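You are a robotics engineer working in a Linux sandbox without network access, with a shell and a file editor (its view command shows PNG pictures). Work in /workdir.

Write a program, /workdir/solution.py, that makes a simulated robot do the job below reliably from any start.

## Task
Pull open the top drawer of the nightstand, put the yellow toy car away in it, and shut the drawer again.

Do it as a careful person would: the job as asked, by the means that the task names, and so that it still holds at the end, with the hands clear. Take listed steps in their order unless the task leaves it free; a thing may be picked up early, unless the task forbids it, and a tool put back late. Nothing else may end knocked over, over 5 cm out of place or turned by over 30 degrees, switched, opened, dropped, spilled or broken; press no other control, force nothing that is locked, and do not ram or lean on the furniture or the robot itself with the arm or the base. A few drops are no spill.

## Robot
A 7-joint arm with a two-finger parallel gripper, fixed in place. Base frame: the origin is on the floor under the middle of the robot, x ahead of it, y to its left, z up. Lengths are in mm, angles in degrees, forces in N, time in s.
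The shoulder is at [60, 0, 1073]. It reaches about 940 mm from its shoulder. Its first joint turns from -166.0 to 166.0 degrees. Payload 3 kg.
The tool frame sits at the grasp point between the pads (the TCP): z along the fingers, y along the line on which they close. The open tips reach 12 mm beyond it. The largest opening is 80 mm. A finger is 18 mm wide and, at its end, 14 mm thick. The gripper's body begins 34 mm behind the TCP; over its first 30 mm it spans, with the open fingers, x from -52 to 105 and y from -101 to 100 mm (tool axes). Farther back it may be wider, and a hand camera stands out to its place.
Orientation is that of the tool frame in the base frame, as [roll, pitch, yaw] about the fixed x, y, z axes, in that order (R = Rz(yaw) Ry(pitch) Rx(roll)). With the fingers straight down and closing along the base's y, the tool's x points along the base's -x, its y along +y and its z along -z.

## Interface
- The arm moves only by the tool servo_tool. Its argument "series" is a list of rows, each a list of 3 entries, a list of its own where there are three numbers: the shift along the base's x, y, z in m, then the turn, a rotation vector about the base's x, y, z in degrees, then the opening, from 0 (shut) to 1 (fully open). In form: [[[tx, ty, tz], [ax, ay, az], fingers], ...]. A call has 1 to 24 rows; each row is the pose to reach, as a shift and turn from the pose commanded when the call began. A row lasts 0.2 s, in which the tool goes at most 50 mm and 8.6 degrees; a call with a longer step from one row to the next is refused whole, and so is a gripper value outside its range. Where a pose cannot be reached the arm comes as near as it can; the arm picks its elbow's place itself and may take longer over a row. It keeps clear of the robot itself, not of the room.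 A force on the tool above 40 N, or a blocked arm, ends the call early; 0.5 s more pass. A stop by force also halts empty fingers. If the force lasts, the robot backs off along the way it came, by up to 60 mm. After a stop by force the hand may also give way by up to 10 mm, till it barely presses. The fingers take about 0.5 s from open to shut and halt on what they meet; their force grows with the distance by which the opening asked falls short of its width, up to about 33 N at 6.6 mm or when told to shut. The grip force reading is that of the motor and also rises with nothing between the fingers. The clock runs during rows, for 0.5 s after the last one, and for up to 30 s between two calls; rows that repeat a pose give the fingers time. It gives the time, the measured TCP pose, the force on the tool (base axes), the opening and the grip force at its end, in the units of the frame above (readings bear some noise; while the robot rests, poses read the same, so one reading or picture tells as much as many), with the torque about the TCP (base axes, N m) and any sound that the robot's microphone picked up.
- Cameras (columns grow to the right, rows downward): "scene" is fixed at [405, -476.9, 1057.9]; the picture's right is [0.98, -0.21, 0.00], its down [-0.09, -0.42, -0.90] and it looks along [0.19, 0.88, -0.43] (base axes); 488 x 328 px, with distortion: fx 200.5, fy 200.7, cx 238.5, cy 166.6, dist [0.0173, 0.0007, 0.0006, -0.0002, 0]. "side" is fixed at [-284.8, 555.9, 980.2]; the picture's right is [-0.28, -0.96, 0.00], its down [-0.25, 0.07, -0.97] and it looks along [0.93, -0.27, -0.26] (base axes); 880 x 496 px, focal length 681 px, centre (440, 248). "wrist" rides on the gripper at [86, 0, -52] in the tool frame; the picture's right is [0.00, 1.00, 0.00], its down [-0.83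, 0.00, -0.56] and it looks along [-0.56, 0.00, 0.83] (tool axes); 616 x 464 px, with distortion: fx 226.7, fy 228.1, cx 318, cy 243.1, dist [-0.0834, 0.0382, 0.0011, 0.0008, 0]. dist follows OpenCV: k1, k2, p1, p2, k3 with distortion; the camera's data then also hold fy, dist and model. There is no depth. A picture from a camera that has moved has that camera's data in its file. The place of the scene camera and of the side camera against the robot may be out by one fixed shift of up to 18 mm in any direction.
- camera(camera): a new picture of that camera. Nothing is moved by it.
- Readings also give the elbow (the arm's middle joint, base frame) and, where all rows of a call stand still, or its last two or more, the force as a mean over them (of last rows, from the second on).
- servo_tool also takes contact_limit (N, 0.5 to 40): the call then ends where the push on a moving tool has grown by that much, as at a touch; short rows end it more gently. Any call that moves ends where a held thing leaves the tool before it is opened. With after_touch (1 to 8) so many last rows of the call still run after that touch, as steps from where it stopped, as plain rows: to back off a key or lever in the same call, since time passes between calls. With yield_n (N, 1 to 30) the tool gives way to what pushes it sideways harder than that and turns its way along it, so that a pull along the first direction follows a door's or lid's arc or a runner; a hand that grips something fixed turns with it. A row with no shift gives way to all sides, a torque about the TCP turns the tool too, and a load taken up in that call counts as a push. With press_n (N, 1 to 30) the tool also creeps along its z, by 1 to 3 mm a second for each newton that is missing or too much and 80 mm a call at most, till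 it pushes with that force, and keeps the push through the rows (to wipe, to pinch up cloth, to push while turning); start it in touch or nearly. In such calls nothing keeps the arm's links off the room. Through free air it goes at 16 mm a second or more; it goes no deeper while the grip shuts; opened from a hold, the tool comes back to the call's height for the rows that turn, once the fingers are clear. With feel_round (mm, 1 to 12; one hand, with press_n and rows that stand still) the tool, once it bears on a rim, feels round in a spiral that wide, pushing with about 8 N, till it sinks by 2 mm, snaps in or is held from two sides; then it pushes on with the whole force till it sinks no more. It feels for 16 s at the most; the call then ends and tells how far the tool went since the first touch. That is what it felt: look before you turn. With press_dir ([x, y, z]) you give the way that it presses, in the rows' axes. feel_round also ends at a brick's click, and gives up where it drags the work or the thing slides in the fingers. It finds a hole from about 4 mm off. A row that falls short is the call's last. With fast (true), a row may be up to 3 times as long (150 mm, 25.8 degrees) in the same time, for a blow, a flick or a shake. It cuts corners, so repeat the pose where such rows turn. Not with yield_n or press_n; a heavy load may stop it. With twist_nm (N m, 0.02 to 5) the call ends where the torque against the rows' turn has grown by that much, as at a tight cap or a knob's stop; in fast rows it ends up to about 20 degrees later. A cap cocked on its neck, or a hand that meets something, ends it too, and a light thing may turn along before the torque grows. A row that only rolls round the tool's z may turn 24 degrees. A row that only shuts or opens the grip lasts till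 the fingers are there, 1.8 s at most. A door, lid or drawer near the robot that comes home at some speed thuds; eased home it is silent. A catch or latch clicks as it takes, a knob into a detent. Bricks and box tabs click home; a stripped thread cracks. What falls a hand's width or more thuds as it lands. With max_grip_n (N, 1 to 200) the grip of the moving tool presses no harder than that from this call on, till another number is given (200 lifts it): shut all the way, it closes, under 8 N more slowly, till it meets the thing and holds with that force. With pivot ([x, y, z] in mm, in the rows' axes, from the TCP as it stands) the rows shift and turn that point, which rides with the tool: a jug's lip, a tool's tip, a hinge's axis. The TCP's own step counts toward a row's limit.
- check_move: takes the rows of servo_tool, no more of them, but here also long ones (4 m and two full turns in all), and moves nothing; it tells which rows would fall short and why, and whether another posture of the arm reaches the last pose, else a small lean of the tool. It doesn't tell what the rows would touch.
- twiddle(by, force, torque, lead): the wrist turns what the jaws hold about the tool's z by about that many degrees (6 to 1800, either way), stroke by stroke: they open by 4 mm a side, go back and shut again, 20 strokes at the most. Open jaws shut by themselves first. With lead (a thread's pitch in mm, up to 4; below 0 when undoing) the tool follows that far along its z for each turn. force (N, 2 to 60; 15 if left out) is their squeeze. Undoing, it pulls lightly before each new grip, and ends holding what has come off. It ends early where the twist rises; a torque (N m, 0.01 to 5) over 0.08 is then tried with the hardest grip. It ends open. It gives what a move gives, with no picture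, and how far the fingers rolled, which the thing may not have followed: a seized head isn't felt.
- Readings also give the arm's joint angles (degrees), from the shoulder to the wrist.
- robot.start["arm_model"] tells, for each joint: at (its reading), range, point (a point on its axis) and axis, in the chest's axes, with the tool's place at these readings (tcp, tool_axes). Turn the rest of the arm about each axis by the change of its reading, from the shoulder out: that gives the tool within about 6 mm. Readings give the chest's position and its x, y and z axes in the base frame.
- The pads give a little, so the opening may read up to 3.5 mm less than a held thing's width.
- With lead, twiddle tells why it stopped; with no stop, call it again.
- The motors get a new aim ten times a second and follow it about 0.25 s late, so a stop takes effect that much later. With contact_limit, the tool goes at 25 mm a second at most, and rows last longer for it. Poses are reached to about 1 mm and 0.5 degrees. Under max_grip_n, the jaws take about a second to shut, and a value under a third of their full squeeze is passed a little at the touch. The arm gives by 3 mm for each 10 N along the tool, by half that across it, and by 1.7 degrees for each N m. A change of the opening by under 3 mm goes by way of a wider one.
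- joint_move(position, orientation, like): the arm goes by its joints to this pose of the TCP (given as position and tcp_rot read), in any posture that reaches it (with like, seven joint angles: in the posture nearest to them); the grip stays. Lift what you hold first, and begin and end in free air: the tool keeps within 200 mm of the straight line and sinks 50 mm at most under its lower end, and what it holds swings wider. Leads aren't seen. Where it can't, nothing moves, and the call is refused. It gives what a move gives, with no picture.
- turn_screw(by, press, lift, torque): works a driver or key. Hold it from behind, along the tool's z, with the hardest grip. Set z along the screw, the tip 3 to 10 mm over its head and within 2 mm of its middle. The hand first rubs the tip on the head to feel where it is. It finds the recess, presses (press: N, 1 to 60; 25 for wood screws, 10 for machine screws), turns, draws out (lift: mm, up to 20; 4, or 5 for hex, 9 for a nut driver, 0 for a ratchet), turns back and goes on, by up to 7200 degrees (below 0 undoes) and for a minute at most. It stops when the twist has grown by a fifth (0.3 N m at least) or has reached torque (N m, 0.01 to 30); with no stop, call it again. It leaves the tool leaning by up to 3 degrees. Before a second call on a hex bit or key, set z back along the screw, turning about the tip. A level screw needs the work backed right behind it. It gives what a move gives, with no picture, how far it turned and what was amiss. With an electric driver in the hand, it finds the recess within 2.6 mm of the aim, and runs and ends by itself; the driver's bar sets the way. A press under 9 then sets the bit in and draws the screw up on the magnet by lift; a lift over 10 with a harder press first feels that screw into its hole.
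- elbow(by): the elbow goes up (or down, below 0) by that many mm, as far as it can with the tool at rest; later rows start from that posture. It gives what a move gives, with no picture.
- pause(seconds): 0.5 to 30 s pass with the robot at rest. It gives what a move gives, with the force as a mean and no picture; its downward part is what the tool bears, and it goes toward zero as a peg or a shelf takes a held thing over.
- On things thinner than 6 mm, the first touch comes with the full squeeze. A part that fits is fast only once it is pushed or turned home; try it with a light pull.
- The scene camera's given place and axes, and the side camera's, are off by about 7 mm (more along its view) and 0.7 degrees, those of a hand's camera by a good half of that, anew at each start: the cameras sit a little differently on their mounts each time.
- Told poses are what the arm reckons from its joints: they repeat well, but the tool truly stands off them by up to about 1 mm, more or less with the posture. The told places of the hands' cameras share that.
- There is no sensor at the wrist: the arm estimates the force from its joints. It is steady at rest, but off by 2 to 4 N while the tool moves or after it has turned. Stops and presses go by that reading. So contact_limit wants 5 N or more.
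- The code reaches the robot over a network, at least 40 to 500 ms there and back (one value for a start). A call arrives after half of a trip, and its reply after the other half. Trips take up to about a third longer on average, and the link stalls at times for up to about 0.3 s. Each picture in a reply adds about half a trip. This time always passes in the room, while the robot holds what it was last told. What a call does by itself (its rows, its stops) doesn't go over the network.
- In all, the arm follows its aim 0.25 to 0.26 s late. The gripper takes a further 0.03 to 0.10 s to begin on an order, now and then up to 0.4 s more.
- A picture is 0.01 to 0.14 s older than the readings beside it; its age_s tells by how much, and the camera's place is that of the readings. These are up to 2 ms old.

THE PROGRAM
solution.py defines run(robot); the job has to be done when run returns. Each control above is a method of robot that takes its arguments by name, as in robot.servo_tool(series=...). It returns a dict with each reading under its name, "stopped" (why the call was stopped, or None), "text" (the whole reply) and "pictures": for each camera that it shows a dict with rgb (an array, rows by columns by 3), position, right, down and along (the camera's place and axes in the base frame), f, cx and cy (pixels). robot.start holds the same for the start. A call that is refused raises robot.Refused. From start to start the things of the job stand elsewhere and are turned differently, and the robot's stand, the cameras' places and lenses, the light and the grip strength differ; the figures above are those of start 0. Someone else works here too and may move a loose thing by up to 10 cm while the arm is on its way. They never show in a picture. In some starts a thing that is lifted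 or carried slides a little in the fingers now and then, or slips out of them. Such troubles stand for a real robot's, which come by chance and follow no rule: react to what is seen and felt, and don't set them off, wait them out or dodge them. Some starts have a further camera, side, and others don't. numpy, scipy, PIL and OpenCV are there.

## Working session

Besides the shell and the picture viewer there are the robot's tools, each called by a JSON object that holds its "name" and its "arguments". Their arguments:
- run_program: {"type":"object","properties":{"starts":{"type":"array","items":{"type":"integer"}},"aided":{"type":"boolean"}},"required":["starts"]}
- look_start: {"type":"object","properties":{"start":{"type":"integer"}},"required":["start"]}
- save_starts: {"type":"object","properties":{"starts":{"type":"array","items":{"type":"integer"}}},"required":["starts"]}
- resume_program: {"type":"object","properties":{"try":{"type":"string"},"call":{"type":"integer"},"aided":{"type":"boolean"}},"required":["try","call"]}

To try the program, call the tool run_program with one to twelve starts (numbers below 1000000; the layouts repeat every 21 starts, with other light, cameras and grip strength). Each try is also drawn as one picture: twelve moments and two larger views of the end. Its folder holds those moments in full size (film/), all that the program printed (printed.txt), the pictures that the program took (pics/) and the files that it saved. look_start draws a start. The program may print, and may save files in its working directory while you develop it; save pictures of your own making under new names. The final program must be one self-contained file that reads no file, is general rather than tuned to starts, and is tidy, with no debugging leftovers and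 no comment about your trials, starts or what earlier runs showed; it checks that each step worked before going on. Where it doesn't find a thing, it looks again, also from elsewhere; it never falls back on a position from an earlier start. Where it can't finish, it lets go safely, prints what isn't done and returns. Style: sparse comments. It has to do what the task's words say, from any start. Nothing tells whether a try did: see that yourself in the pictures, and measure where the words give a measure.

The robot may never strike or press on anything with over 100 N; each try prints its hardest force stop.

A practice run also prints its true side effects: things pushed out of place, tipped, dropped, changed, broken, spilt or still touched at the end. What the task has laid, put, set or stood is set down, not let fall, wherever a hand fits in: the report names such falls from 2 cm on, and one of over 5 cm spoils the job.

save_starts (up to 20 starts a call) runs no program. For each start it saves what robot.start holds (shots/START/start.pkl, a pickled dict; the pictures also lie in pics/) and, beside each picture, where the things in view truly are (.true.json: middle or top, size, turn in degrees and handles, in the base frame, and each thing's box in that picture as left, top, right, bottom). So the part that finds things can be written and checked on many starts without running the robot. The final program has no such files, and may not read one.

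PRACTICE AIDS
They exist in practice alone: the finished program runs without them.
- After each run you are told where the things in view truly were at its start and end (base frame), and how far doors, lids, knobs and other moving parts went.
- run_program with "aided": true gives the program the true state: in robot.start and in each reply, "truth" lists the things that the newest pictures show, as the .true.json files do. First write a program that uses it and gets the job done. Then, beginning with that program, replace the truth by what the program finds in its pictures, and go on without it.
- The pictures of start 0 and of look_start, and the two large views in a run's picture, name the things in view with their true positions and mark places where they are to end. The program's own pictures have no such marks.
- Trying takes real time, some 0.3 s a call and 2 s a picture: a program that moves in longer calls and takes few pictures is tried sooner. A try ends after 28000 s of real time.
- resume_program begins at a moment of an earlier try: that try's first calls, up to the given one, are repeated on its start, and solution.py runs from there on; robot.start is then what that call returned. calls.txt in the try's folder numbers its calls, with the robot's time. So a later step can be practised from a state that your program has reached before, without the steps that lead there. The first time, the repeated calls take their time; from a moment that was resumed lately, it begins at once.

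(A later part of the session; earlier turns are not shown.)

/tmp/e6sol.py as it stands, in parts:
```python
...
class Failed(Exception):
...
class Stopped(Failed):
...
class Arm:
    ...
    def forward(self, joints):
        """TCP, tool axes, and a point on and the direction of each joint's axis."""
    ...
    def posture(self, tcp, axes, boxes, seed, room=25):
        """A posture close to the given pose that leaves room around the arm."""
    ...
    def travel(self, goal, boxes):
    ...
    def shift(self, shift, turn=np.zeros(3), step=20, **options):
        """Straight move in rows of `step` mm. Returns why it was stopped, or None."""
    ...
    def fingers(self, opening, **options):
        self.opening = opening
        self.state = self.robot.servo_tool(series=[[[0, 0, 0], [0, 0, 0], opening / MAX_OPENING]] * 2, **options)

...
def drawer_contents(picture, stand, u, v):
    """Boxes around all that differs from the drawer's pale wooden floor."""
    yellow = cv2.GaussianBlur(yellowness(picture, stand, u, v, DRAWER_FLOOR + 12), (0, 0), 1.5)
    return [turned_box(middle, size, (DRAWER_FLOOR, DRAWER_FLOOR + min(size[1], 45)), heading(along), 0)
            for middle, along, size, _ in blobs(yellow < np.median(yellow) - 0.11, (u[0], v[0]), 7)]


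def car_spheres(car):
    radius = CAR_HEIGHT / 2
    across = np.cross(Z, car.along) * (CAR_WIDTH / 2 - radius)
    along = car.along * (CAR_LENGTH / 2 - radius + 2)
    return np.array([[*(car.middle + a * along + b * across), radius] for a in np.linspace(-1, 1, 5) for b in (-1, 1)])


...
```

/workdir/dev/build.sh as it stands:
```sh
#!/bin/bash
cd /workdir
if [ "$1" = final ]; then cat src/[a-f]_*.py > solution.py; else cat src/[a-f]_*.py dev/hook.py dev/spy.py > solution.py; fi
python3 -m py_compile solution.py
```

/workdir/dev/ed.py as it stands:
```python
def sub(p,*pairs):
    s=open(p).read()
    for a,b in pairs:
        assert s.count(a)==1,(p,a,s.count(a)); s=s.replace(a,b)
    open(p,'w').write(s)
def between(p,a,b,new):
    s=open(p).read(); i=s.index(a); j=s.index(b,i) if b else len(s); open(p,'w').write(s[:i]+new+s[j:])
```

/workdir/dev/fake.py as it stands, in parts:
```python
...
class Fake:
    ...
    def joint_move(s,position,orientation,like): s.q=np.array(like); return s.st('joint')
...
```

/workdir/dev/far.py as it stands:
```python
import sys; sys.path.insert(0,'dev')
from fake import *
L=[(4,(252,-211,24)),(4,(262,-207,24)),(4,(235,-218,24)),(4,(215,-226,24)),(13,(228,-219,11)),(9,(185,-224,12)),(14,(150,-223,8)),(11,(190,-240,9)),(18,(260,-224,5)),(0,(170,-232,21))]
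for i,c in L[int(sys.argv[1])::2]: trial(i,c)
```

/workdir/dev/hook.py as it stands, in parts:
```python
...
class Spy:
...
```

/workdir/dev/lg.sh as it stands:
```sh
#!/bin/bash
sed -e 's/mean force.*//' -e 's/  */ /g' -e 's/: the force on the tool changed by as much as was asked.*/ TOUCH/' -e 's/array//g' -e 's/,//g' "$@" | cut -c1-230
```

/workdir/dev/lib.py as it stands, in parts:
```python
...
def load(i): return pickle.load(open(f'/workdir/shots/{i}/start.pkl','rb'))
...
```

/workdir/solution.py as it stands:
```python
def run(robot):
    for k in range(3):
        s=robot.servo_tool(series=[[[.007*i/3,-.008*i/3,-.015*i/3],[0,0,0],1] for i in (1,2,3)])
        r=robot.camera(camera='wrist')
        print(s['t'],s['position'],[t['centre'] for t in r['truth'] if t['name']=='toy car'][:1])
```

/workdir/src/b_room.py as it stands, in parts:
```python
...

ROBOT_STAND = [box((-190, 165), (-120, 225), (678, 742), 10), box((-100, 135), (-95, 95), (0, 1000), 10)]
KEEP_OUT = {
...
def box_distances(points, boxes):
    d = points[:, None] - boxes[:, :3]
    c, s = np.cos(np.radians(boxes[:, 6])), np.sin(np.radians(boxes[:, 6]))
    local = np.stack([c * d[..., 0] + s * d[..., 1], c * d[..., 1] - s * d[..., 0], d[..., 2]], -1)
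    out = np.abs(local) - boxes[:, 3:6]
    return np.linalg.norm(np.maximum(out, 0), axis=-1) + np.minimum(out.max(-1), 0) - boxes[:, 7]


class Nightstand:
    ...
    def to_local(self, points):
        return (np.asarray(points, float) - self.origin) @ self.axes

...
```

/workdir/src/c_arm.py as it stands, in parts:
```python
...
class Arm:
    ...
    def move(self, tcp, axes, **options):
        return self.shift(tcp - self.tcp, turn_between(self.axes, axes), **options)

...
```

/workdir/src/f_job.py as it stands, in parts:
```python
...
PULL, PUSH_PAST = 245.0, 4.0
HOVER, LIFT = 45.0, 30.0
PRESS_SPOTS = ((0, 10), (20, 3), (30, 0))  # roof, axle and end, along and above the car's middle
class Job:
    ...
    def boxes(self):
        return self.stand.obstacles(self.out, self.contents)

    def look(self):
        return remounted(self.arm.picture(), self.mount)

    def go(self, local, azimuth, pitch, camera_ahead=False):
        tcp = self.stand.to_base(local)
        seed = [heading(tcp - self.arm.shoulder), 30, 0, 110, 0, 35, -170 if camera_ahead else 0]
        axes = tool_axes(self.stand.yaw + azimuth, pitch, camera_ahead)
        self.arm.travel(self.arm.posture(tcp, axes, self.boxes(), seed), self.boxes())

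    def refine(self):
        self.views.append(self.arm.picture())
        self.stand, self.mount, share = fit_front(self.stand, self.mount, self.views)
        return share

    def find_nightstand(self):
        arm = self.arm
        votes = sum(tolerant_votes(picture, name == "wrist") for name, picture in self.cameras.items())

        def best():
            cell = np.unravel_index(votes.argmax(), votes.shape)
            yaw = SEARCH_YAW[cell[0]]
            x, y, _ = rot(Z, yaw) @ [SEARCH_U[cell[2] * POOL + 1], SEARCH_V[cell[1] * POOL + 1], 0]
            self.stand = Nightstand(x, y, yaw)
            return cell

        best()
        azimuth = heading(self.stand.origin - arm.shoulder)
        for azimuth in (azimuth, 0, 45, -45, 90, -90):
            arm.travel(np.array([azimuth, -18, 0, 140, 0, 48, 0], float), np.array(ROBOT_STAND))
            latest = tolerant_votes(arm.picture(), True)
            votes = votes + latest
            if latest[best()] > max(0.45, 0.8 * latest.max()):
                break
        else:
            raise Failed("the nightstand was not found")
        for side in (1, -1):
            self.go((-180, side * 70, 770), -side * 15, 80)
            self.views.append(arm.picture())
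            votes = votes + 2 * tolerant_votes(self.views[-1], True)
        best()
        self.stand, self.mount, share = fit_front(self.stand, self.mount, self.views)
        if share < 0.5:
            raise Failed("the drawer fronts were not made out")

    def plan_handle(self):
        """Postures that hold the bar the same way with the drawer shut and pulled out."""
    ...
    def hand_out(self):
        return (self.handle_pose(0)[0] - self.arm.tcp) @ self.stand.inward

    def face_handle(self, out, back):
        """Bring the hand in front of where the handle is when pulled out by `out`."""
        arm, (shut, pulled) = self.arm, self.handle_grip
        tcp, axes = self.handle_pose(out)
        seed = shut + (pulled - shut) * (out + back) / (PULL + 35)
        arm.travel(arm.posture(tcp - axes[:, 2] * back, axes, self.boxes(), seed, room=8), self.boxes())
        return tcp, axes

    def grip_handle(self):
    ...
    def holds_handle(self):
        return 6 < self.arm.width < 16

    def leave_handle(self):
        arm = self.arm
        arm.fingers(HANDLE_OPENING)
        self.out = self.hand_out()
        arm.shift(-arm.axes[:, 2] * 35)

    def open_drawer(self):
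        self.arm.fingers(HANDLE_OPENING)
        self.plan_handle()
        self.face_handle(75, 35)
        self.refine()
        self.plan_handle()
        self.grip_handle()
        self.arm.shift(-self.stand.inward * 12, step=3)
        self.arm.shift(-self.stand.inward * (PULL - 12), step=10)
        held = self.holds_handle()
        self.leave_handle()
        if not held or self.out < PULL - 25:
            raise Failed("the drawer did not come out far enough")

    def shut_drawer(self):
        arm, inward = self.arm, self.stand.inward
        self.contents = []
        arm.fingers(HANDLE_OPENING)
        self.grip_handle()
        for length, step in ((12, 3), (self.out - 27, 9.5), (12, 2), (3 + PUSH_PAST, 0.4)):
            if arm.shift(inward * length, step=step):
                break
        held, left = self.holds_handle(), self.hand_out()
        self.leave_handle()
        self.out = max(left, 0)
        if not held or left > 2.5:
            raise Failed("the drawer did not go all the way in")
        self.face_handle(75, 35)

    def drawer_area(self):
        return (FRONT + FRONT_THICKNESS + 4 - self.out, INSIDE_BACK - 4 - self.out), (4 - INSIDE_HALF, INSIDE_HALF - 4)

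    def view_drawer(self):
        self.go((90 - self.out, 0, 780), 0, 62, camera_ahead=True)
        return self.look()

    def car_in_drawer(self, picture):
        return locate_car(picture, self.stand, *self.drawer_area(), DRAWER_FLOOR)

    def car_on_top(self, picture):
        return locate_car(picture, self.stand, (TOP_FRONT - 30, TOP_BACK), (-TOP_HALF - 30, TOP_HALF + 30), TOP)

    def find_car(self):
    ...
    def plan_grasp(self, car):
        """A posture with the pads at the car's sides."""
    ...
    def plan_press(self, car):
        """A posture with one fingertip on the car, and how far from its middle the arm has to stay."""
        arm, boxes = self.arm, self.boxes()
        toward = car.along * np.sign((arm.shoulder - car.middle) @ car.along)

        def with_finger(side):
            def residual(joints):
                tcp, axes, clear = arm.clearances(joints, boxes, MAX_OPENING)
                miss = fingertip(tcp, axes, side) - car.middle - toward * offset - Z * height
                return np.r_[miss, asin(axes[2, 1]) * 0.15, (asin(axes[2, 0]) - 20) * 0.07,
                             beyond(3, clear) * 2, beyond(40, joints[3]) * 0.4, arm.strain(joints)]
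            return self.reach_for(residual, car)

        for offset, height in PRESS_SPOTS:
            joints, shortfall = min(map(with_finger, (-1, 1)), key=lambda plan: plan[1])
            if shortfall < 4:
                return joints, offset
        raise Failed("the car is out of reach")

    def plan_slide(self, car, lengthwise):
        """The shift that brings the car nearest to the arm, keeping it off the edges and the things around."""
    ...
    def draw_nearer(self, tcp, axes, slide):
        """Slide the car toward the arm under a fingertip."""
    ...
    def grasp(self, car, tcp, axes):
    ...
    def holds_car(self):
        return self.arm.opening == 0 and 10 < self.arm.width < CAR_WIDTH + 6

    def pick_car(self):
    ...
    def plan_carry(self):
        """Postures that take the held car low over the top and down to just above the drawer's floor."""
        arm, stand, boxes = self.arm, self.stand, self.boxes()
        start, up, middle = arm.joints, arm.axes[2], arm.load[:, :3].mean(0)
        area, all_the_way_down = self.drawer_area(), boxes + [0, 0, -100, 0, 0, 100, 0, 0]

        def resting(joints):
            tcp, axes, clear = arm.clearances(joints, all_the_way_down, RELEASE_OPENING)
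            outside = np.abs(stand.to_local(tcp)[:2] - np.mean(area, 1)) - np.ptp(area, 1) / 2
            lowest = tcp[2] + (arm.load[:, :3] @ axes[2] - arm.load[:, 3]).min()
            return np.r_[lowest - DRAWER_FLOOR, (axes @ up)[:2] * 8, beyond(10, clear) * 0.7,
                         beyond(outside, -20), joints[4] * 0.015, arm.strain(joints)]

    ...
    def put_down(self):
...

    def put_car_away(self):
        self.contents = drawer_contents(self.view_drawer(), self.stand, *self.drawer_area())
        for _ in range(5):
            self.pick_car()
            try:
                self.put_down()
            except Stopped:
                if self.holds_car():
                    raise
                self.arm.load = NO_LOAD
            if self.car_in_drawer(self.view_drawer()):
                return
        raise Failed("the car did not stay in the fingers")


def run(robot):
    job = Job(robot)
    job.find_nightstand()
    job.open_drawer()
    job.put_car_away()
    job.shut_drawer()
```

```bash
cd /workdir && python3 - <<'E'
import sys; sys.path.insert(0,'dev')
from ed import *
between('src/f_job.py','    def plan_slide','    def draw_nearer','''    def plan_slide(self, car, tcp, axes, lengthwise):
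        """The shift that brings the car nearest to the arm, keeping it off the edges and the things around."""
        body, hand, things = car_spheres(car), HAND + HAND_SPREAD * MAX_OPENING, self.boxes()[1:]
        centres, radii = np.vstack([body[:, :3], hand[:, :3] @ axes.T + tcp]), np.r_[body[:, 3], hand[:, 3]]
        wheels = car.middle + (body[[0, 1, -2, -1], :3] - car.middle) * 0.8

        def room(shift):
            u, v, _ = self.stand.to_local(wheels + shift).T
            return np.r_[box_distances(centres + shift, things).min(1) - radii - 3,
                         u.min() - TOP_FRONT - 22, TOP_HALF - np.abs(v).max() - 16]

        needed = np.minimum(room(np.zeros(3)), 0) - 0.5
        angles = np.r_[-12:13:3, 168:193:3] if lengthwise else range(0, 360, 3)
        shifts = [rot(Z, angle) @ car.along * length for angle in angles for length in (15, 30, 45, 60)]
        shifts = [s for s in shifts if all((room(s * part) >= needed).all() for part in (0.25, 0.5, 0.75, 1))]
        slide = min([np.zeros(3), *shifts], key=lambda s: np.linalg.norm(car.middle + s - self.arm.shoulder))
        if not slide.any():
            raise Failed("the car is hemmed in")
        return slide

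''')
between('src/f_job.py','    def pick_car','    def plan_carry','''    def pick_car(self):
        arm, car = self.arm, self.find_car()
        for attempt in range(14):
            joints, shortfall = self.plan_grasp(car)
            in_reach = shortfall < (2.3 if arm.opening == CAR_OPENING else 1.9)
            if not in_reach:
                joints, offset = self.plan_press(car)
            tcp, axes = arm.forward(joints)[:2]
            arm.fingers(CAR_OPENING if in_reach else MAX_OPENING)
            arm.travel(arm.posture(tcp + Z * HOVER - axes[:, 0] * 20, axes, self.boxes(), joints, room=8), self.boxes())
            seen = self.car_on_top(self.look())
            if seen and np.linalg.norm(seen.middle - car.middle) < 3 + attempt / 3 and abs(seen.along @ car.along) > 0.99:
                tcp = tcp + seen.middle - car.middle
                if not in_reach:
                    self.draw_nearer(tcp, axes, self.plan_slide(seen, tcp, axes, lengthwise=offset > 0))
                elif self.grasp(seen, tcp, axes):
                    return
                seen = self.car_on_top(self.look())
            car = seen or self.find_car()
        raise Failed("the car could not be picked up")

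''')
E
export OMP_NUM_THREADS=1; (python3 dev/far.py 0 > /tmp/a.txt 2>&1 &  python3 dev/far.py 1 > /tmp/b.txt 2>&1; wait); cut -c1-290 /tmp/a.txt /tmp/b.txt
```

```text
4 (252, -211, 24) press r 909 s 20 roll -1 q4 38 | drag>[ 197. -235.] cl 4#2 | press r 859 s 0 roll -0 q4 40 | drag>[ 138. -223.] cl 15#2 | press r 799 s 0 roll 0 q4 73 | drag>[  78. -223.] cl 14#2 | grasp pitch 76 q [-10.  77.  -0.  45.  -8.  69. -30.] c 0.5 | place [-64.  19. 505.] az 44
4 (235, -218, 24) press r 893 s 0 roll -2 q4 39 | drag>[ 180. -242.] cl 12#2 | press r 844 s 0 roll 0 q4 53 | drag>[ 121. -230.] cl 16#2 | grasp pitch 93 q [-12.  75.  -1.  52.   3.  51. -40.] c 1.5 | place [-61. -52. 512.] az -43 tilt 17 q [  14.   73.   -7.  100.   23.   -5. -148.] calls
13 (228, -219, 11) press r 887 s 0 roll -2 q4 39 | drag>[ 169. -230.] cl 9#2 | press r 831 s 0 roll 0 q4 51 | drag>[ 110. -220.] cl 9#2 | grasp pitch 66 q [ -3.  65.  -9.  77.  50.  21. 116.] c 1.6 | place [-62.  60. 509.] az 43 tilt 11 q [  -1.   75.    9.   96.  -25.   -1. -198.] calls 7
14 (150, -223, 8) press r 912 s 20 roll -8 q4 34 | drag>[  90. -225.] cl 14#2 | press r 857 s 0 roll -0 q4 40 | drag>[  62. -215.] cl 16#2 | grasp pitch 75 q [ -74.   85.   18.   38.  -13.   44. -207.] c 0.9 | place [-64. -16. 505.] az -44 tilt 5 q [ -48.   79.   -5.   80.   -6.   13. -134
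18 (260, -224, 5) FAILED the car is hemmed in calls 20 9s
4 (262, -207, 24) press r 918 s 30 roll -2 q4 36 | drag>[ 209. -234.] cl 5#2 | press r 870 s 0 roll -1 q4 40 | drag>[ 150. -222.] cl 12#2 | press r 810 s 0 roll -0 q4 69 | drag>[  90. -225.] cl 14#2 | grasp pitch 78 q [-10.  81.  -0.  38.  -7.  71. -31.] c 0.5 | place [-65.  16. 504.] az 4
4 (215, -226, 24) press r 875 s 0 roll -1 q4 40 | drag>[ 156. -217.] cl 11#2 | press r 815 s 0 roll 0 q4 68 | drag>[  96. -223.] cl 16#2 | grasp pitch 80 q [-10.  81.  -1.  38.  -6.  69. -32.] c 0.5 | place [-65. -61. 504.] az -44 tilt 1 q [  15.   74.  -10.   98.   18.    1. -141.] calls 
9 (185, -224, 12) press r 895 s 20 roll -5 q4 37 | drag>[ 128. -243.] cl 3#2 | press r 864 s 0 roll -0 q4 40 | drag>[  74. -215.] cl 13#2 | grasp pitch 75 q [ -0.  81.  -1.  43.  18.  49. 112.] c 0.5 | place [-64. -18. 505.] az -44 tilt 5 q [  10.   72.   -3.  102.   -0.   -5. -171.] calls
11 (190, -240, 9) FAILED the car is hemmed in calls 20 11s
0 (170, -232, 21) press r 910 s 20 roll -7 q4 37 | drag>[ 128. -248.] cl 3#2 | press r 874 s 0 roll -1 q4 40 | drag>[  70. -233.] cl 17#2 | grasp pitch 66 q [ 32.  76.  -7.  56.  38.  34. 115.] c 0.9 | place [-63.  27. 509.] az -44 tilt 13 q [  55.   78.   -7.   82.  -11.   13. -117.] call
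```

```bash
cd /workdir && python3 - <<'E'
import sys; sys.path.insert(0,'dev')
from ed import *
sub('src/f_job.py',('''        arm, boxes = self.arm, self.boxes()
        toward = car''','''        arm = self.arm
        toward = car'''),('''        for offset, height in PRESS_SPOTS:
''','''        for offset, height in PRESS_SPOTS:
            boxes = np.vstack([self.boxes(), shifted(self.boxes(), -toward * min(offset * 2, 40))])
'''),("boxes + [0, 0, -100, 0, 0, 100, 0, 0]","boxes + [0, 0, -100, 0, 0, 100, 0, 0]"))
sub('src/b_room.py',('''ROBOT_STAND = [''','''def shifted(boxes, shift):
    return boxes + np.r_[shift, np.zeros(5)]


ROBOT_STAND = ['''))
between('src/f_job.py','    def open_drawer','    def drawer_area','''    def open_drawer(self):
        arm, inward = self.arm, self.stand.inward
        arm.fingers(HANDLE_OPENING)
        self.plan_handle()
        for _ in range(3):
            self.face_handle(75, 35)
            self.refine()
            self.plan_handle()
            self.grip_handle()
            arm.shift(-inward * 12, step=3)
            arm.shift(-inward * (PULL - 12), step=10)
            if self.holds_handle() and self.hand_out() > PULL - 25:
                return self.leave_handle()
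            # back to a known state: the open fingertips push the drawer in
            arm.fingers(HANDLE_OPENING)
            arm.shift(inward * (self.hand_out() + 20), step=4, contact_limit=15)
            self.leave_handle()
        raise Failed("the drawer did not come out far enough")

    def shut_drawer(self):
        arm, inward = self.arm, self.stand.inward
        self.contents = []
        arm.fingers(HANDLE_OPENING)
        self.grip_handle()
        arm.shift(inward * 12, step=3)
        for _ in range(3):
            for goal, step in ((20, 9.5), (6, 2)):
                if self.hand_out() > goal:
                    arm.shift(inward * (self.hand_out() - goal), step=step)
            pressed = arm.shift(inward * 12, step=0.4, contact_limit=11)
            if self.holds_handle() and self.hand_out() < (5 if pressed else -3):
                break
        else:
            raise Failed("the drawer did not go all the way in")
        self.leave_handle()
        self.face_handle(75, 35)

''')
sub('src/f_job.py',("        self.out = self.hand_out()\n","        self.out = max(self.hand_out(), 0)\n"))
between('src/f_job.py','    def put_car_away','','''    def put_car_away(self):
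        self.contents = drawer_contents(self.view_drawer(), self.stand, *self.drawer_area())
        for _ in range(6):
            self.pick_car()
            try:
                self.put_down()
            except Stopped:
                self.let_go()
            if any(self.car_in_drawer(self.view_drawer(side)) for side in (0, 1, -1)):
                return
        raise Failed("the car did not stay in the fingers")

    def let_go(self):
        arm = self.arm
        if self.holds_car() and len(arm.load):
            arm.shift(Z * (DRAWER_FLOOR - arm.tcp[2]), step=4, contact_limit=7)
            arm.fingers(RELEASE_OPENING)
            arm.shift(Z * HOVER)
        elif self.holds_handle():
            self.leave_handle()
        arm.load = NO_LOAD


def run(robot):
    job = Job(robot)

    def done(*steps):
        try:
            for step in steps:
                step()
            return True
        except (Failed, robot.Refused) as trouble:
            print(f"Gave up: {trouble}.")
            job.let_go()
            return False

    if not done(job.find_nightstand, job.open_drawer):
        return print("Not done: opening the drawer, putting the car in it and shutting it.")
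    if not done(job.put_car_away):
        print("Not done: putting the car in the drawer.")
    if not done(job.shut_drawer):
        print("Not done: shutting the drawer.")
''')
sub('src/f_job.py',('''    def view_drawer(self):
        self.go((90 - self.out, 0, 780), 0, 62, camera_ahead=True)''','''    def view_drawer(self, side=0):
        self.go((90 - self.out - 40 * abs(side), 70 * side, 780), 0, 62, camera_ahead=True)'''))
E
export OMP_NUM_THREADS=1; (python3 dev/far.py 0 > /tmp/a.txt 2>&1 &  python3 dev/far.py 1 > /tmp/b.txt 2>&1; wait); cut -c1-220 /tmp/a.txt /tmp/b.txt
(python3 dev/fake.py 0 2 4 6 8 10 12 14 16 18 20 > /tmp/a.txt 2>&1 &  python3 dev/fake.py 1 3 5 7 9 11 13 15 17 19 > /tmp/b.txt 2>&1; wait); cut -c1-290 /tmp/a.txt /tmp/b.txt | sed 's/  */ /g'
```

```text
4 (252, -211, 24) press r 909 s 20 roll -1 q4 37 | drag>[ 197. -235.] cl 4#2 | press r 859 s 0 roll -0 q4 40 | drag>[ 138. -223.] cl 15#2 | press r 799 s 0 roll -0 q4 73 | drag>[  78. -223.] cl 14#2 | grasp pitch 76 q [-
4 (235, -218, 24) press r 893 s 0 roll -4 q4 38 | drag>[ 180. -242.] cl 14#2 | press r 844 s 0 roll -0 q4 53 | drag>[ 121. -230.] cl 16#2 | grasp pitch 93 q [-12.  75.  -1.  52.   3.  51. -40.] c 1.5 | place [-61. -52. 5
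13 (228, -219, 11) press r 887 s 0 roll -2 q4 39 | drag>[ 169. -230.] cl 9#2 | press r 831 s 0 roll -0 q4 59 | drag>[ 110. -220.] cl 8#2 | press r 771 s 0 roll -0 q4 82 | drag>[  65. -215.] cl 14#2 | grasp pitch 77 q [ -
14 (150, -223, 8) press r 912 s 20 roll -8 q4 35 | drag>[  90. -225.] cl 14#2 | press r 857 s 0 roll 0 q4 43 | drag>[  62. -215.] cl 16#2 | grasp pitch 75 q [ -74.   85.   18.   38.  -13.   44. -207.] c 0.9 | place [-64.
18 (260, -224, 5) press r 919 s 20 roll -1 q4 33 | drag>[ 202. -239.] cl 3#2 | press r 864 s 0 roll -0 q4 40 | drag>[ 143. -228.] cl 16#2 | press r 804 s 0 roll -0 q4 61 | drag>[  84. -218.] cl 14#2 | press r 744 s 0 rol
4 (262, -207, 24) press r 918 s 20 roll -2 q4 32 | drag>[ 209. -234.] cl 4#2 | press r 870 s 0 roll -1 q4 40 | drag>[ 150. -222.] cl 12#2 | press r 810 s 0 roll 0 q4 69 | drag>[  90. -225.] cl 14#2 | grasp pitch 78 q [-1
4 (215, -226, 24) press r 875 s 0 roll -1 q4 40 | drag>[ 156. -217.] cl 11#2 | press r 815 s 0 roll 0 q4 66 | drag>[  96. -223.] cl 13#2 | grasp pitch 80 q [-10.  81.  -1.  38.  -6.  69. -32.] c 0.5 | place [-65. -61. 50
9 (185, -224, 12) press r 895 s 20 roll -5 q4 37 | drag>[ 128. -243.] cl 4#2 | press r 864 s 0 roll -0 q4 40 | drag>[  74. -215.] cl 13#2 | grasp pitch 75 q [ -0.  81.  -1.  43.  18.  49. 112.] c 0.5 | place [-64. -18. 5
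11 (190, -240, 9) press r 913 s 20 roll -7 q4 37 | drag>[ 131. -252.] cl 3#2 | press r 859 s 0 roll -0 q4 40 | drag>[  73. -237.] cl 16#2 | grasp pitch 72 q [ -27.   73.   16.   63.  -11.   29. -204.] c 0.6 | place [-64.
0 (170, -232, 21) press r 910 s 20 roll -7 q4 37 | drag>[ 128. -248.] cl 3#2 | press r 874 s 0 roll -1 q4 40 | drag>[  70. -233.] cl 17#2 | grasp pitch 66 q [ 32.  76.  -7.  56.  38.  34. 115.] c 0.9 | place [-63.  27. 5
0 press r 860 s 0 roll -0 q4 40 | drag>[ 60. -224.] cl 19#2 | grasp pitch 67 q [ 33. 73. -7. 61. 39. 32. 115.] c 0.8 | place [-63. 28. 509.] az 44 tilt 13 q [ 33. 80. 14. 81. -34. 13. -201.] calls 66 26s
2 grasp pitch 69 q [-12. 67. -7. 72. 39. 29. 114.] c 0.6 | place [-63. 27. 508.] az 44 tilt 11 q [ -11. 78. 12. 85. -33. 10. -201.] calls 62 12s
4 grasp pitch 57 q [-14. 79. -0. 51. 45. 33. 105.] c 1.8 | place [-63. 62. 514.] az 43 tilt 19 q [ -2. 74. 9. 97. -28. -2. -196.] calls 64 16s
6 grasp pitch 58 q [ 15. 84. -5. 42. 41. 32. 116.] c 1.6 | place [-64. -50. 512.] az -43 tilt 18 q [ 29. 77. -6. 86. -9. 5. -145.] calls 60 11s
8 grasp pitch 76 q [-20. 80. 0. 43. 16. 58. 85.] c 0.5 | place [-64. -15. 504.] az -44 tilt 4 q [ 7. 77. -7. 86. -3. 11. -127.] calls 60 18s
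10 grasp pitch 76 q [ -15. 69. 0. 65. -17. 37. -119.] c 0.5 | place [-65. 20. 505.] az 44 tilt 4 q [ -10. 74. 9. 97. -31. 2. -201.] calls 61 12s
12 press r 874 s 0 roll -1 q4 40 | drag>[ 76. -228.] cl 11#2 | press r 821 s 0 roll 0 q4 59 | drag>[ 57. -205.] cl 13#3 | grasp pitch 76 q [ 4. 83. 0. 38. 15. 59. 85.] c 0.5 | place [-64. -8. 504.] az -44 tilt 3 q [ 18. 73. -2. 100. 2. -3. -166.] calls 70 32s
14 press r 869 s 0 roll -1 q4 40 | drag>[ 61. -209.] cl 14#2 | grasp pitch 76 q [ -73. 85. 17. 39. -13. 45. -207.] c 0.8 | place [-64. -15. 505.] az -44 tilt 4 q [ -48. 79. -5. 80. -6. 13. -134.] calls 60 27s
16 grasp pitch 64 q [ 6. 84. -3. 40. 32. 41. 115.] c 1.1 | place [-64. -21. 510.] az -44 tilt 14 q [ 19. 73. -5. 100. 0. -3. -163.] calls 61 9s
18 grasp pitch 68 q [ -15. 86. 7. 38. 5. 36. -201.] c 1.4 | place [-63. -47. 510.] az -43 tilt 10 q [ 14. 73. -7. 100. 20. -3. -146.] calls 58 8s
20 grasp pitch 64 q [ 34. 85. -1. 38. 29. 43. 112.] c 1.0 | place [-63. 45. 510.] az 41 tilt 13 q [ 49. 88. 10. 62. -17. 18. -201.] calls 62 11s
1 grasp pitch 68 q [ -13. 78. 2. 53. -18. 29. -143.] c 0.7 | place [-64. 47. 508.] az 44 tilt 11 q [ -2. 74. 9. 96. -23. 1. -201.] calls 60 14s
3 grasp pitch 57 q [ 32. 89. -0. 37. -1. 21. -178.] c 1.7 | place [-62. 46. 514.] az 44 tilt 21 q [ 42. 87. 14. 65. -27. 19. -202.] calls 57 12s
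5 grasp pitch 75 q [-66. 83. -0. 38. -18. 57. -92.] c 0.5 | place [-64. -13. 505.] az -44 tilt 5 q [ -45. 75. -7. 93. 5. 4. -142.] calls 59 14s
7 press r 848 s 0 roll -0 q4 50 | drag>[ 98. -235.] cl 14#2 | grasp pitch 78 q [-17. 82. -0. 39. -14. 59. -83.] c 0.5 | place [-65. -14. 504.] az -44 tilt 2 q [ 6. 73. -7. 98. 11. 2. -142.] calls 62 20s
9 press r 876 s 0 roll -1 q4 46 | drag>[ 97. -214.] cl 4#2 | grasp pitch 68 q [ 0. 85. 0. 37. 23. 47. 109.] c 0.7 | place [-64. -17. 508.] az -44 tilt 10 q [ 10. 72. -3. 103. -2. -5. -170.] calls 69 21s
11 press r 860 s 0 roll -0 q4 40 | drag>[ 75. -233.] cl 15#2 | grasp pitch 78 q [ -23. 75. 11. 56. -8. 39. -204.] c 0.5 | place [-65. -15. 504.] az -44 tilt 3 q [ 7. 77. -6. 86. -3. 11. -127.] calls 61 27s
13 grasp pitch 63 q [ -7. 69. -7. 69. 47. 24. 116.] c 1.1 | place [-63. 37. 511.] az -44 tilt 14 q [ 25. 74. -11. 97. 6. 4. -120.] calls 61 14s
15 grasp pitch 72 q [ -19. 85. -0. 38. 2. 39. -184.] c 0.5 | place [-65. 43. 507.] az 43 tilt 7 q [ -17. 85. 18. 72. -39. 18. -202.] calls 57 8s
17 press r 874 s 0 roll -1 q4 40 | drag>[ 152. -234.] cl 15#2 | grasp pitch 66 q [-16. 82. 2. 41. 26. 49. 90.] c 1.5 | place [-63. 19. 510.] az -44 tilt 12 q [ 23. 73. -11. 97. 7. 4. -123.] calls 67 23s
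19 grasp pitch 59 q [ 29. 81. 1. 53. 9. 16. -196.] c 1.5 | place [-64. 38. 513.] az -43 tilt 17 q [ 57. 78. -8. 82. -18. 14. -109.] calls 58 10s
```

```bash
cd /workdir && python3 - <<'E'
import sys; sys.path.insert(0,'dev')
from ed import *
between('src/c_arm.py','''                tcp, axes = self.forward(joints)[:2]
                self.state = self.robot.joint_move(''','    def shift','''                if self.swing(joints):
                    raise Stopped("the arm was stopped on its way")

    def swing(self, joints):
        tcp, axes = self.forward(joints)[:2]
        try:
            self.state = self.robot.joint_move(
                position=tcp.tolist(), like=joints.tolist(),
                orientation=Rotation.from_matrix(axes).as_euler("xyz", degrees=True).tolist())
            return self.state["stopped"]
        except self.robot.Refused:
            # the same way for the tool, with the elbow left to the robot
            return any(self.move(*self.forward(q)[:2], contact_limit=20) for q in np.linspace(self.joints, joints, 6)[1:])

''')
import pickle
print(pickle.load(open('runs/009_start46/fit.pkl','rb')))
E
cat > dev/res.sh <<'E'
#!/bin/bash
# res.sh runfolder out 'python body'
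cd /workdir
cat src/[a-f]_*.py dev/hook.py dev/spy.py > solution.py
python3 - "$@" >> solution.py <<'P'
import sys,pickle
o,y,m=pickle.load(open(f'runs/{sys.argv[1]}/fit.pkl','rb'))
print(f'''
def run(robot):
    np.set_printoptions(legacy='1.25')
    j=Job(Spy(robot)); a=j.arm; j.stand=Nightstand({o[0]},{o[1]},{y}); j.mount=np.array({m.tolist()}); j.out={sys.argv[2]}; a.opening=round(a.width)
    {sys.argv[3]}
''')
P
python3 -m py_compile solution.py
E
chmod +x dev/res.sh; dev/res.sh 009_start46 243.9 'j.put_car_away()'
```

```text
(array([707.96310855,  72.11459622,   0.        ]), np.float64(0.2753554655238871), array([ -1.15350846,   4.29792698, -11.13908528,  -0.28283398,
         0.07013714,  -0.01822251]))
```

{"name": "resume_program", "arguments": {"try": "009_start46", "call": 30, "aided": true}}

```text
start 46: the program ran to its end; ended at 202 s after 71 calls; force stops 0; side effects: none; picture: runs/015_start46/film.png
truly, at the start (base frame, mm): top nightstand drawer middle [867.0, 71.0, 523.0], slid to -0.0 (shut 0.0, open 250.0); toy car middle [872.0, -177.0, 703.0], turned 24.0 degrees
truly, at the end (base frame, mm): top nightstand drawer middle [622.0, 71.0, 523.0], slid to 244.4 (shut 0.0, open 250.0); toy car middle [646.0, 22.0, 498.0], turned -42.0 degrees; top nightstand drawer top [657.0, 71.0, 486.0], turned -90.0 degrees; front wheel middle [796.0, -3.0, 742.0], turned to 0.0 degrees (shut 0.0, open 360.0); toy car middle [806.0, -22.0, 747.0], turned 118.0 degrees; torch middle [577.0, 71.0, 508.0], turned -90.0 degrees; rear wheel middle [816.0, -40.0, 742.0], turned to 0.0 degrees (shut 0.0, open 360.0); front wheel middle [838.0, 27.0, 821.0], turned to -0.0 degrees (shut 0.0, open 360.0); rear wheel middle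 [631.0, 36.0, 492.0], turned to -287.7 degrees (shut 0.0, open 360.0); toy car middle [851.0, 43.0, 826.0], turned -128.0 degrees; front wheel middle [662.0, 8.0, 492.0], turned to -254.3 degrees (shut 0.0, open 360.0); wristwatch middle [717.0, 81.0, 491.0], turned -90.0 degrees; watch strap middle [717.0, 45.0, 487.0], turned to -0.0 degrees (shut 0.0, open 80.0); watch strap middle [717.0, 114.0, 487.0], turned to -0.0 degrees (shut 0.0, open 80.0); watch strap middle [717.0, 19.0, 487.0], turned to 0.0 degrees (shut 0.0, open 80.0); watch strap middle [717.0, 134.0, 487.0], turned to 0.0 degrees (shut 0.0, open 80.0)
truly, parts that move: top nightstand drawer slides from 0 (shut) to 250 (open) mm: -0 at the start, -0 to 244.4 on the way, 244.4 at the end; front wheel turns from 0 (shut) to 360 (open) degrees: -0 at the start, -0 to -0 on the way, -0 at the end; rear wheel turns from 0 (shut) to 360 (open) degrees: -0 at the start, -0 to -0 on the way, 0 at the end; front wheel turns from 0 (shut) to 360 (open) degrees: 0 at the start, 0 to 0 on the way, 0 at the end; rear wheel turns from 0 (shut) to 360 (open) degrees: -0 at the start, -0 to -0 on the way, -0 at the end; rear wheel turns from 0 (shut) to 360 (open) degrees: 0 at the start, 0 to 0 on the way, 0 at the end; middle nightstand drawer slides from 0 (shut) to 250 (open) mm: 0 at the start, 0 to 0 on the way, 0 at the end; bottom nightstand drawer slides from 0 (shut) to 250 (open) mm: -0 at the start, -0 to -0 on the way, -0 at the end
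```

```bash
cd /workdir && dev/lg.sh runs/015_start46/log.txt | head -50 | cut -c1-170; dev/build.sh
```

```text
joint 72.2 [808.7 -161.1 798.1] [ -10 53 -2 83 -12 29 -116] F [-5.2 -0.5 -2.7] w 79.9 0.1 
joint 74.0 [713.3 -201.4 860.8] [ -11 34 -7 118 -4 -4 -152] F [-5.9 -0.5 -2.5] w 79.9 0.1 
joint 75.7 [554.0 71.4 779.9] [ 16 30 -5 148 7 -25 -175] F [-6.2 -0.2 -0.8] w 79.9 0.0 
shot 1 wrist [963.0 -137.0 703.0] 24.0 0 244.3
joint 77.8 [740.4 -130.5 865.9] [ -13 35 1 116 -9 -5 -172] F [-3.8 -0.4 -2.3] w 79.9 0.1 
shot 2 wrist [963.0 -137.0 703.0] 24.0 0 244.3
## car_on_top (([ 253.1 -210.4 701. ]) -157 'err along/across' ([-0.9 0.3]) 0)
## plan_grasp (([ -21. 97. 32. 31. -7. 19. -206.]) 12.0)
## plan_press (([ -1. 93. -28. 36. -16. 17. -117.]) ([ 910.9 -179.4 717.3]) 20)
servo 86.8 [740.4 -130.2 865.9] [ -13 35 1 116 -9 -5 -172] F [-4.5 -0.6 -1.8] w 79.9 0.1 
joint 88.8 [841.9 -172.7 816.6] [ -10 55 -6 84 -27 8 -136] F [-7.4 -0.6 -2.4] w 79.9 0.1 
joint 90.6 [902.7 -175.2 748.5] [ -8 79 -8 51 -40 17 -110] F [-6.5 -1.3 -2.2] w 79.9 0.0 
shot 3 wrist [963.0 -137.0 703.0] 24.0 0 244.3
## car_on_top (([ 252.7 -211.2 701. ]) -157 'err along/across' ([-1.6 -0.2]) -1)
## plan_slide [-55.2 -23.5 0. ]
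servo 92.4 [910.2 -179.1 731.5] [ -6 87 -14 40 -41 17 -106] F [0.8 -1.0 0.5] w 79.9 0.0 
servo 96.0 [911.1 -179.2 722.1] [ -7 90 -13 36 -40 18 -108] F [2.0 1.8 -1.7] w 79.9 0.1 stopped in row 15 TOUCH
servo 97.0 [910.9 -179.3 721.8] [ -7 90 -13 35 -40 19 -109] F [0.7 0.7 0.7] w 79.9 0.0 
servo 101.8 [855.2 -203.0 720.8] [ 0 76 -27 65 -49 2 -89] F [1.9 0.3 -2.2] w 79.9 0.2 
servo 103.4 [855.2 -203.4 728.7] [ 0 75 -27 66 -49 2 -90] F [0.9 0.3 -1.7] w 79.9 0.1 
servo 104.4 [844.9 -194.8 750.1] [ 4 70 -30 73 -51 0 -86] F [0.0 0.6 -0.8] w 79.9 0.0 
shot 4 wrist [944.0 -146.0 703.0] 24.0 0 244.3
## car_on_top (([ 234.  -219.4 701. ]) -156 'err along/across' ([-1.  0.3]) 0)
## plan_grasp (([ -21. 95. 29. 32. -6. 21. -206.]) 8.0)
## plan_press (([ -4. 89. -19. 38. -36. 21. -108.]) ([ 908.9 -180.1 726.5]) 0)
servo 110.0 [844.8 -194.6 751.2] [ 4 70 -30 73 -51 0 -87] F [-0.4 1.1 -0.3] w 79.9 0.0 
joint 111.5 [878.4 -207.0 755.3] [ -4 74 -18 60 -45 13 -100] F [2.0 0.5 -0.4] w 79.9 0.1 
joint 112.7 [900.2 -175.2 758.6] [ -9 76 -5 52 -49 22 -105] F [-0.3 1.3 -1.3] w 79.9 0.0 
shot 5 wrist [944.0 -146.0 703.0] 24.0 0 244.3
## car_on_top (([ 234.2 -219.4 701. ]) -157 'err along/across' ([-0.8 0.1]) -1)
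## plan_slide [-54.1 -26. 0. ]
servo 114.9 [908.7 -180.8 740.3] [ -8 84 -9 41 -50 23 -104] F [-0.5 -0.3 1.0] w 79.9 0.0 
servo 118.9 [910.7 -180.3 727.4] [ -8 89 -8 34 -49 24 -106] F [-0.1 -0.8 0.2] w 79.9 0.1 stopped in row 17 TOUCH
servo 119.7 [910.7 -180.2 727.2] [ -8 89 -8 34 -49 24 -106] F [-0.1 0.0 3.1] w 79.9 0.0 
servo 124.3 [856.2 -205.8 727.0] [ -3 74 -21 64 -60 10 -85] F [0.3 -0.3 2.9] w 79.9 0.0 
servo 126.0 [855.9 -206.5 734.1] [ -3 73 -21 65 -60 10 -85] F [0.0 0.7 -0.2] w 79.9 0.1 
servo 127.0 [845.3 -197.3 755.4] [ 0 68 -23 72 -63 8 -82] F [0.6 1.7 -1.3] w 79.9 0.1 
shot 6 wrist [889.0 -173.0 703.0] 24.0 0 244.3
## car_on_top (([ 179.5 -245.7 701. ]) -156 'err along/across' ([-0.2 0.5]) 0)
## plan_grasp (([ -26. 87. 28. 42. -19. 35. -204.]) 4.3)
## plan_press (([ -12. 76. -0. 51. -22. 41. -118.]) ([ 850.2 -200.  724.5]) 0)
servo 132.9 [845.6 -197.5 755.8] [ 0 68 -23 72 -63 9 -82] F [1.1 1.9 -0.8] w 79.9 0.1 
joint 134.0 [851.1 -208.1 767.7] [ -2 67 -19 70 -58 17 -85] F [0.3 -1.3 -0.8] w 79.9 0.1 
joint 135.6 [840.4 -183.9 762.2] [ -11 66 -1 63 -23 39 -116] F [0.8 0.3 -1.1] w 79.9 0.0 
shot 7 wrist [889.0 -173.0 703.0] 24.0 0 244.3
## car_on_top (([ 179.  -245.6 701. ]) -158 'err along/across' ([-0.7 0.7]) -2)
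## plan_slide [-58.9 11.3 0. ]
servo 138.3 [849.5 -199.5 738.6] [ -12 73 0 54 -22 41 -118] F [1.3 -0.4 1.0] w 79.9 0.0 
servo 142.6 [851.3 -199.8 725.4] [ -12 76 0 51 -22 41 -118] F [0.9 1.6 1.3] w 79.9 0.0 stopped in row 19 TOUCH
servo 143.4 [850.5 -200.5 725.3] [ -12 76 0 51 -22 41 -118] F [1.1 1.4 4.5] w 79.9 0.1 
```

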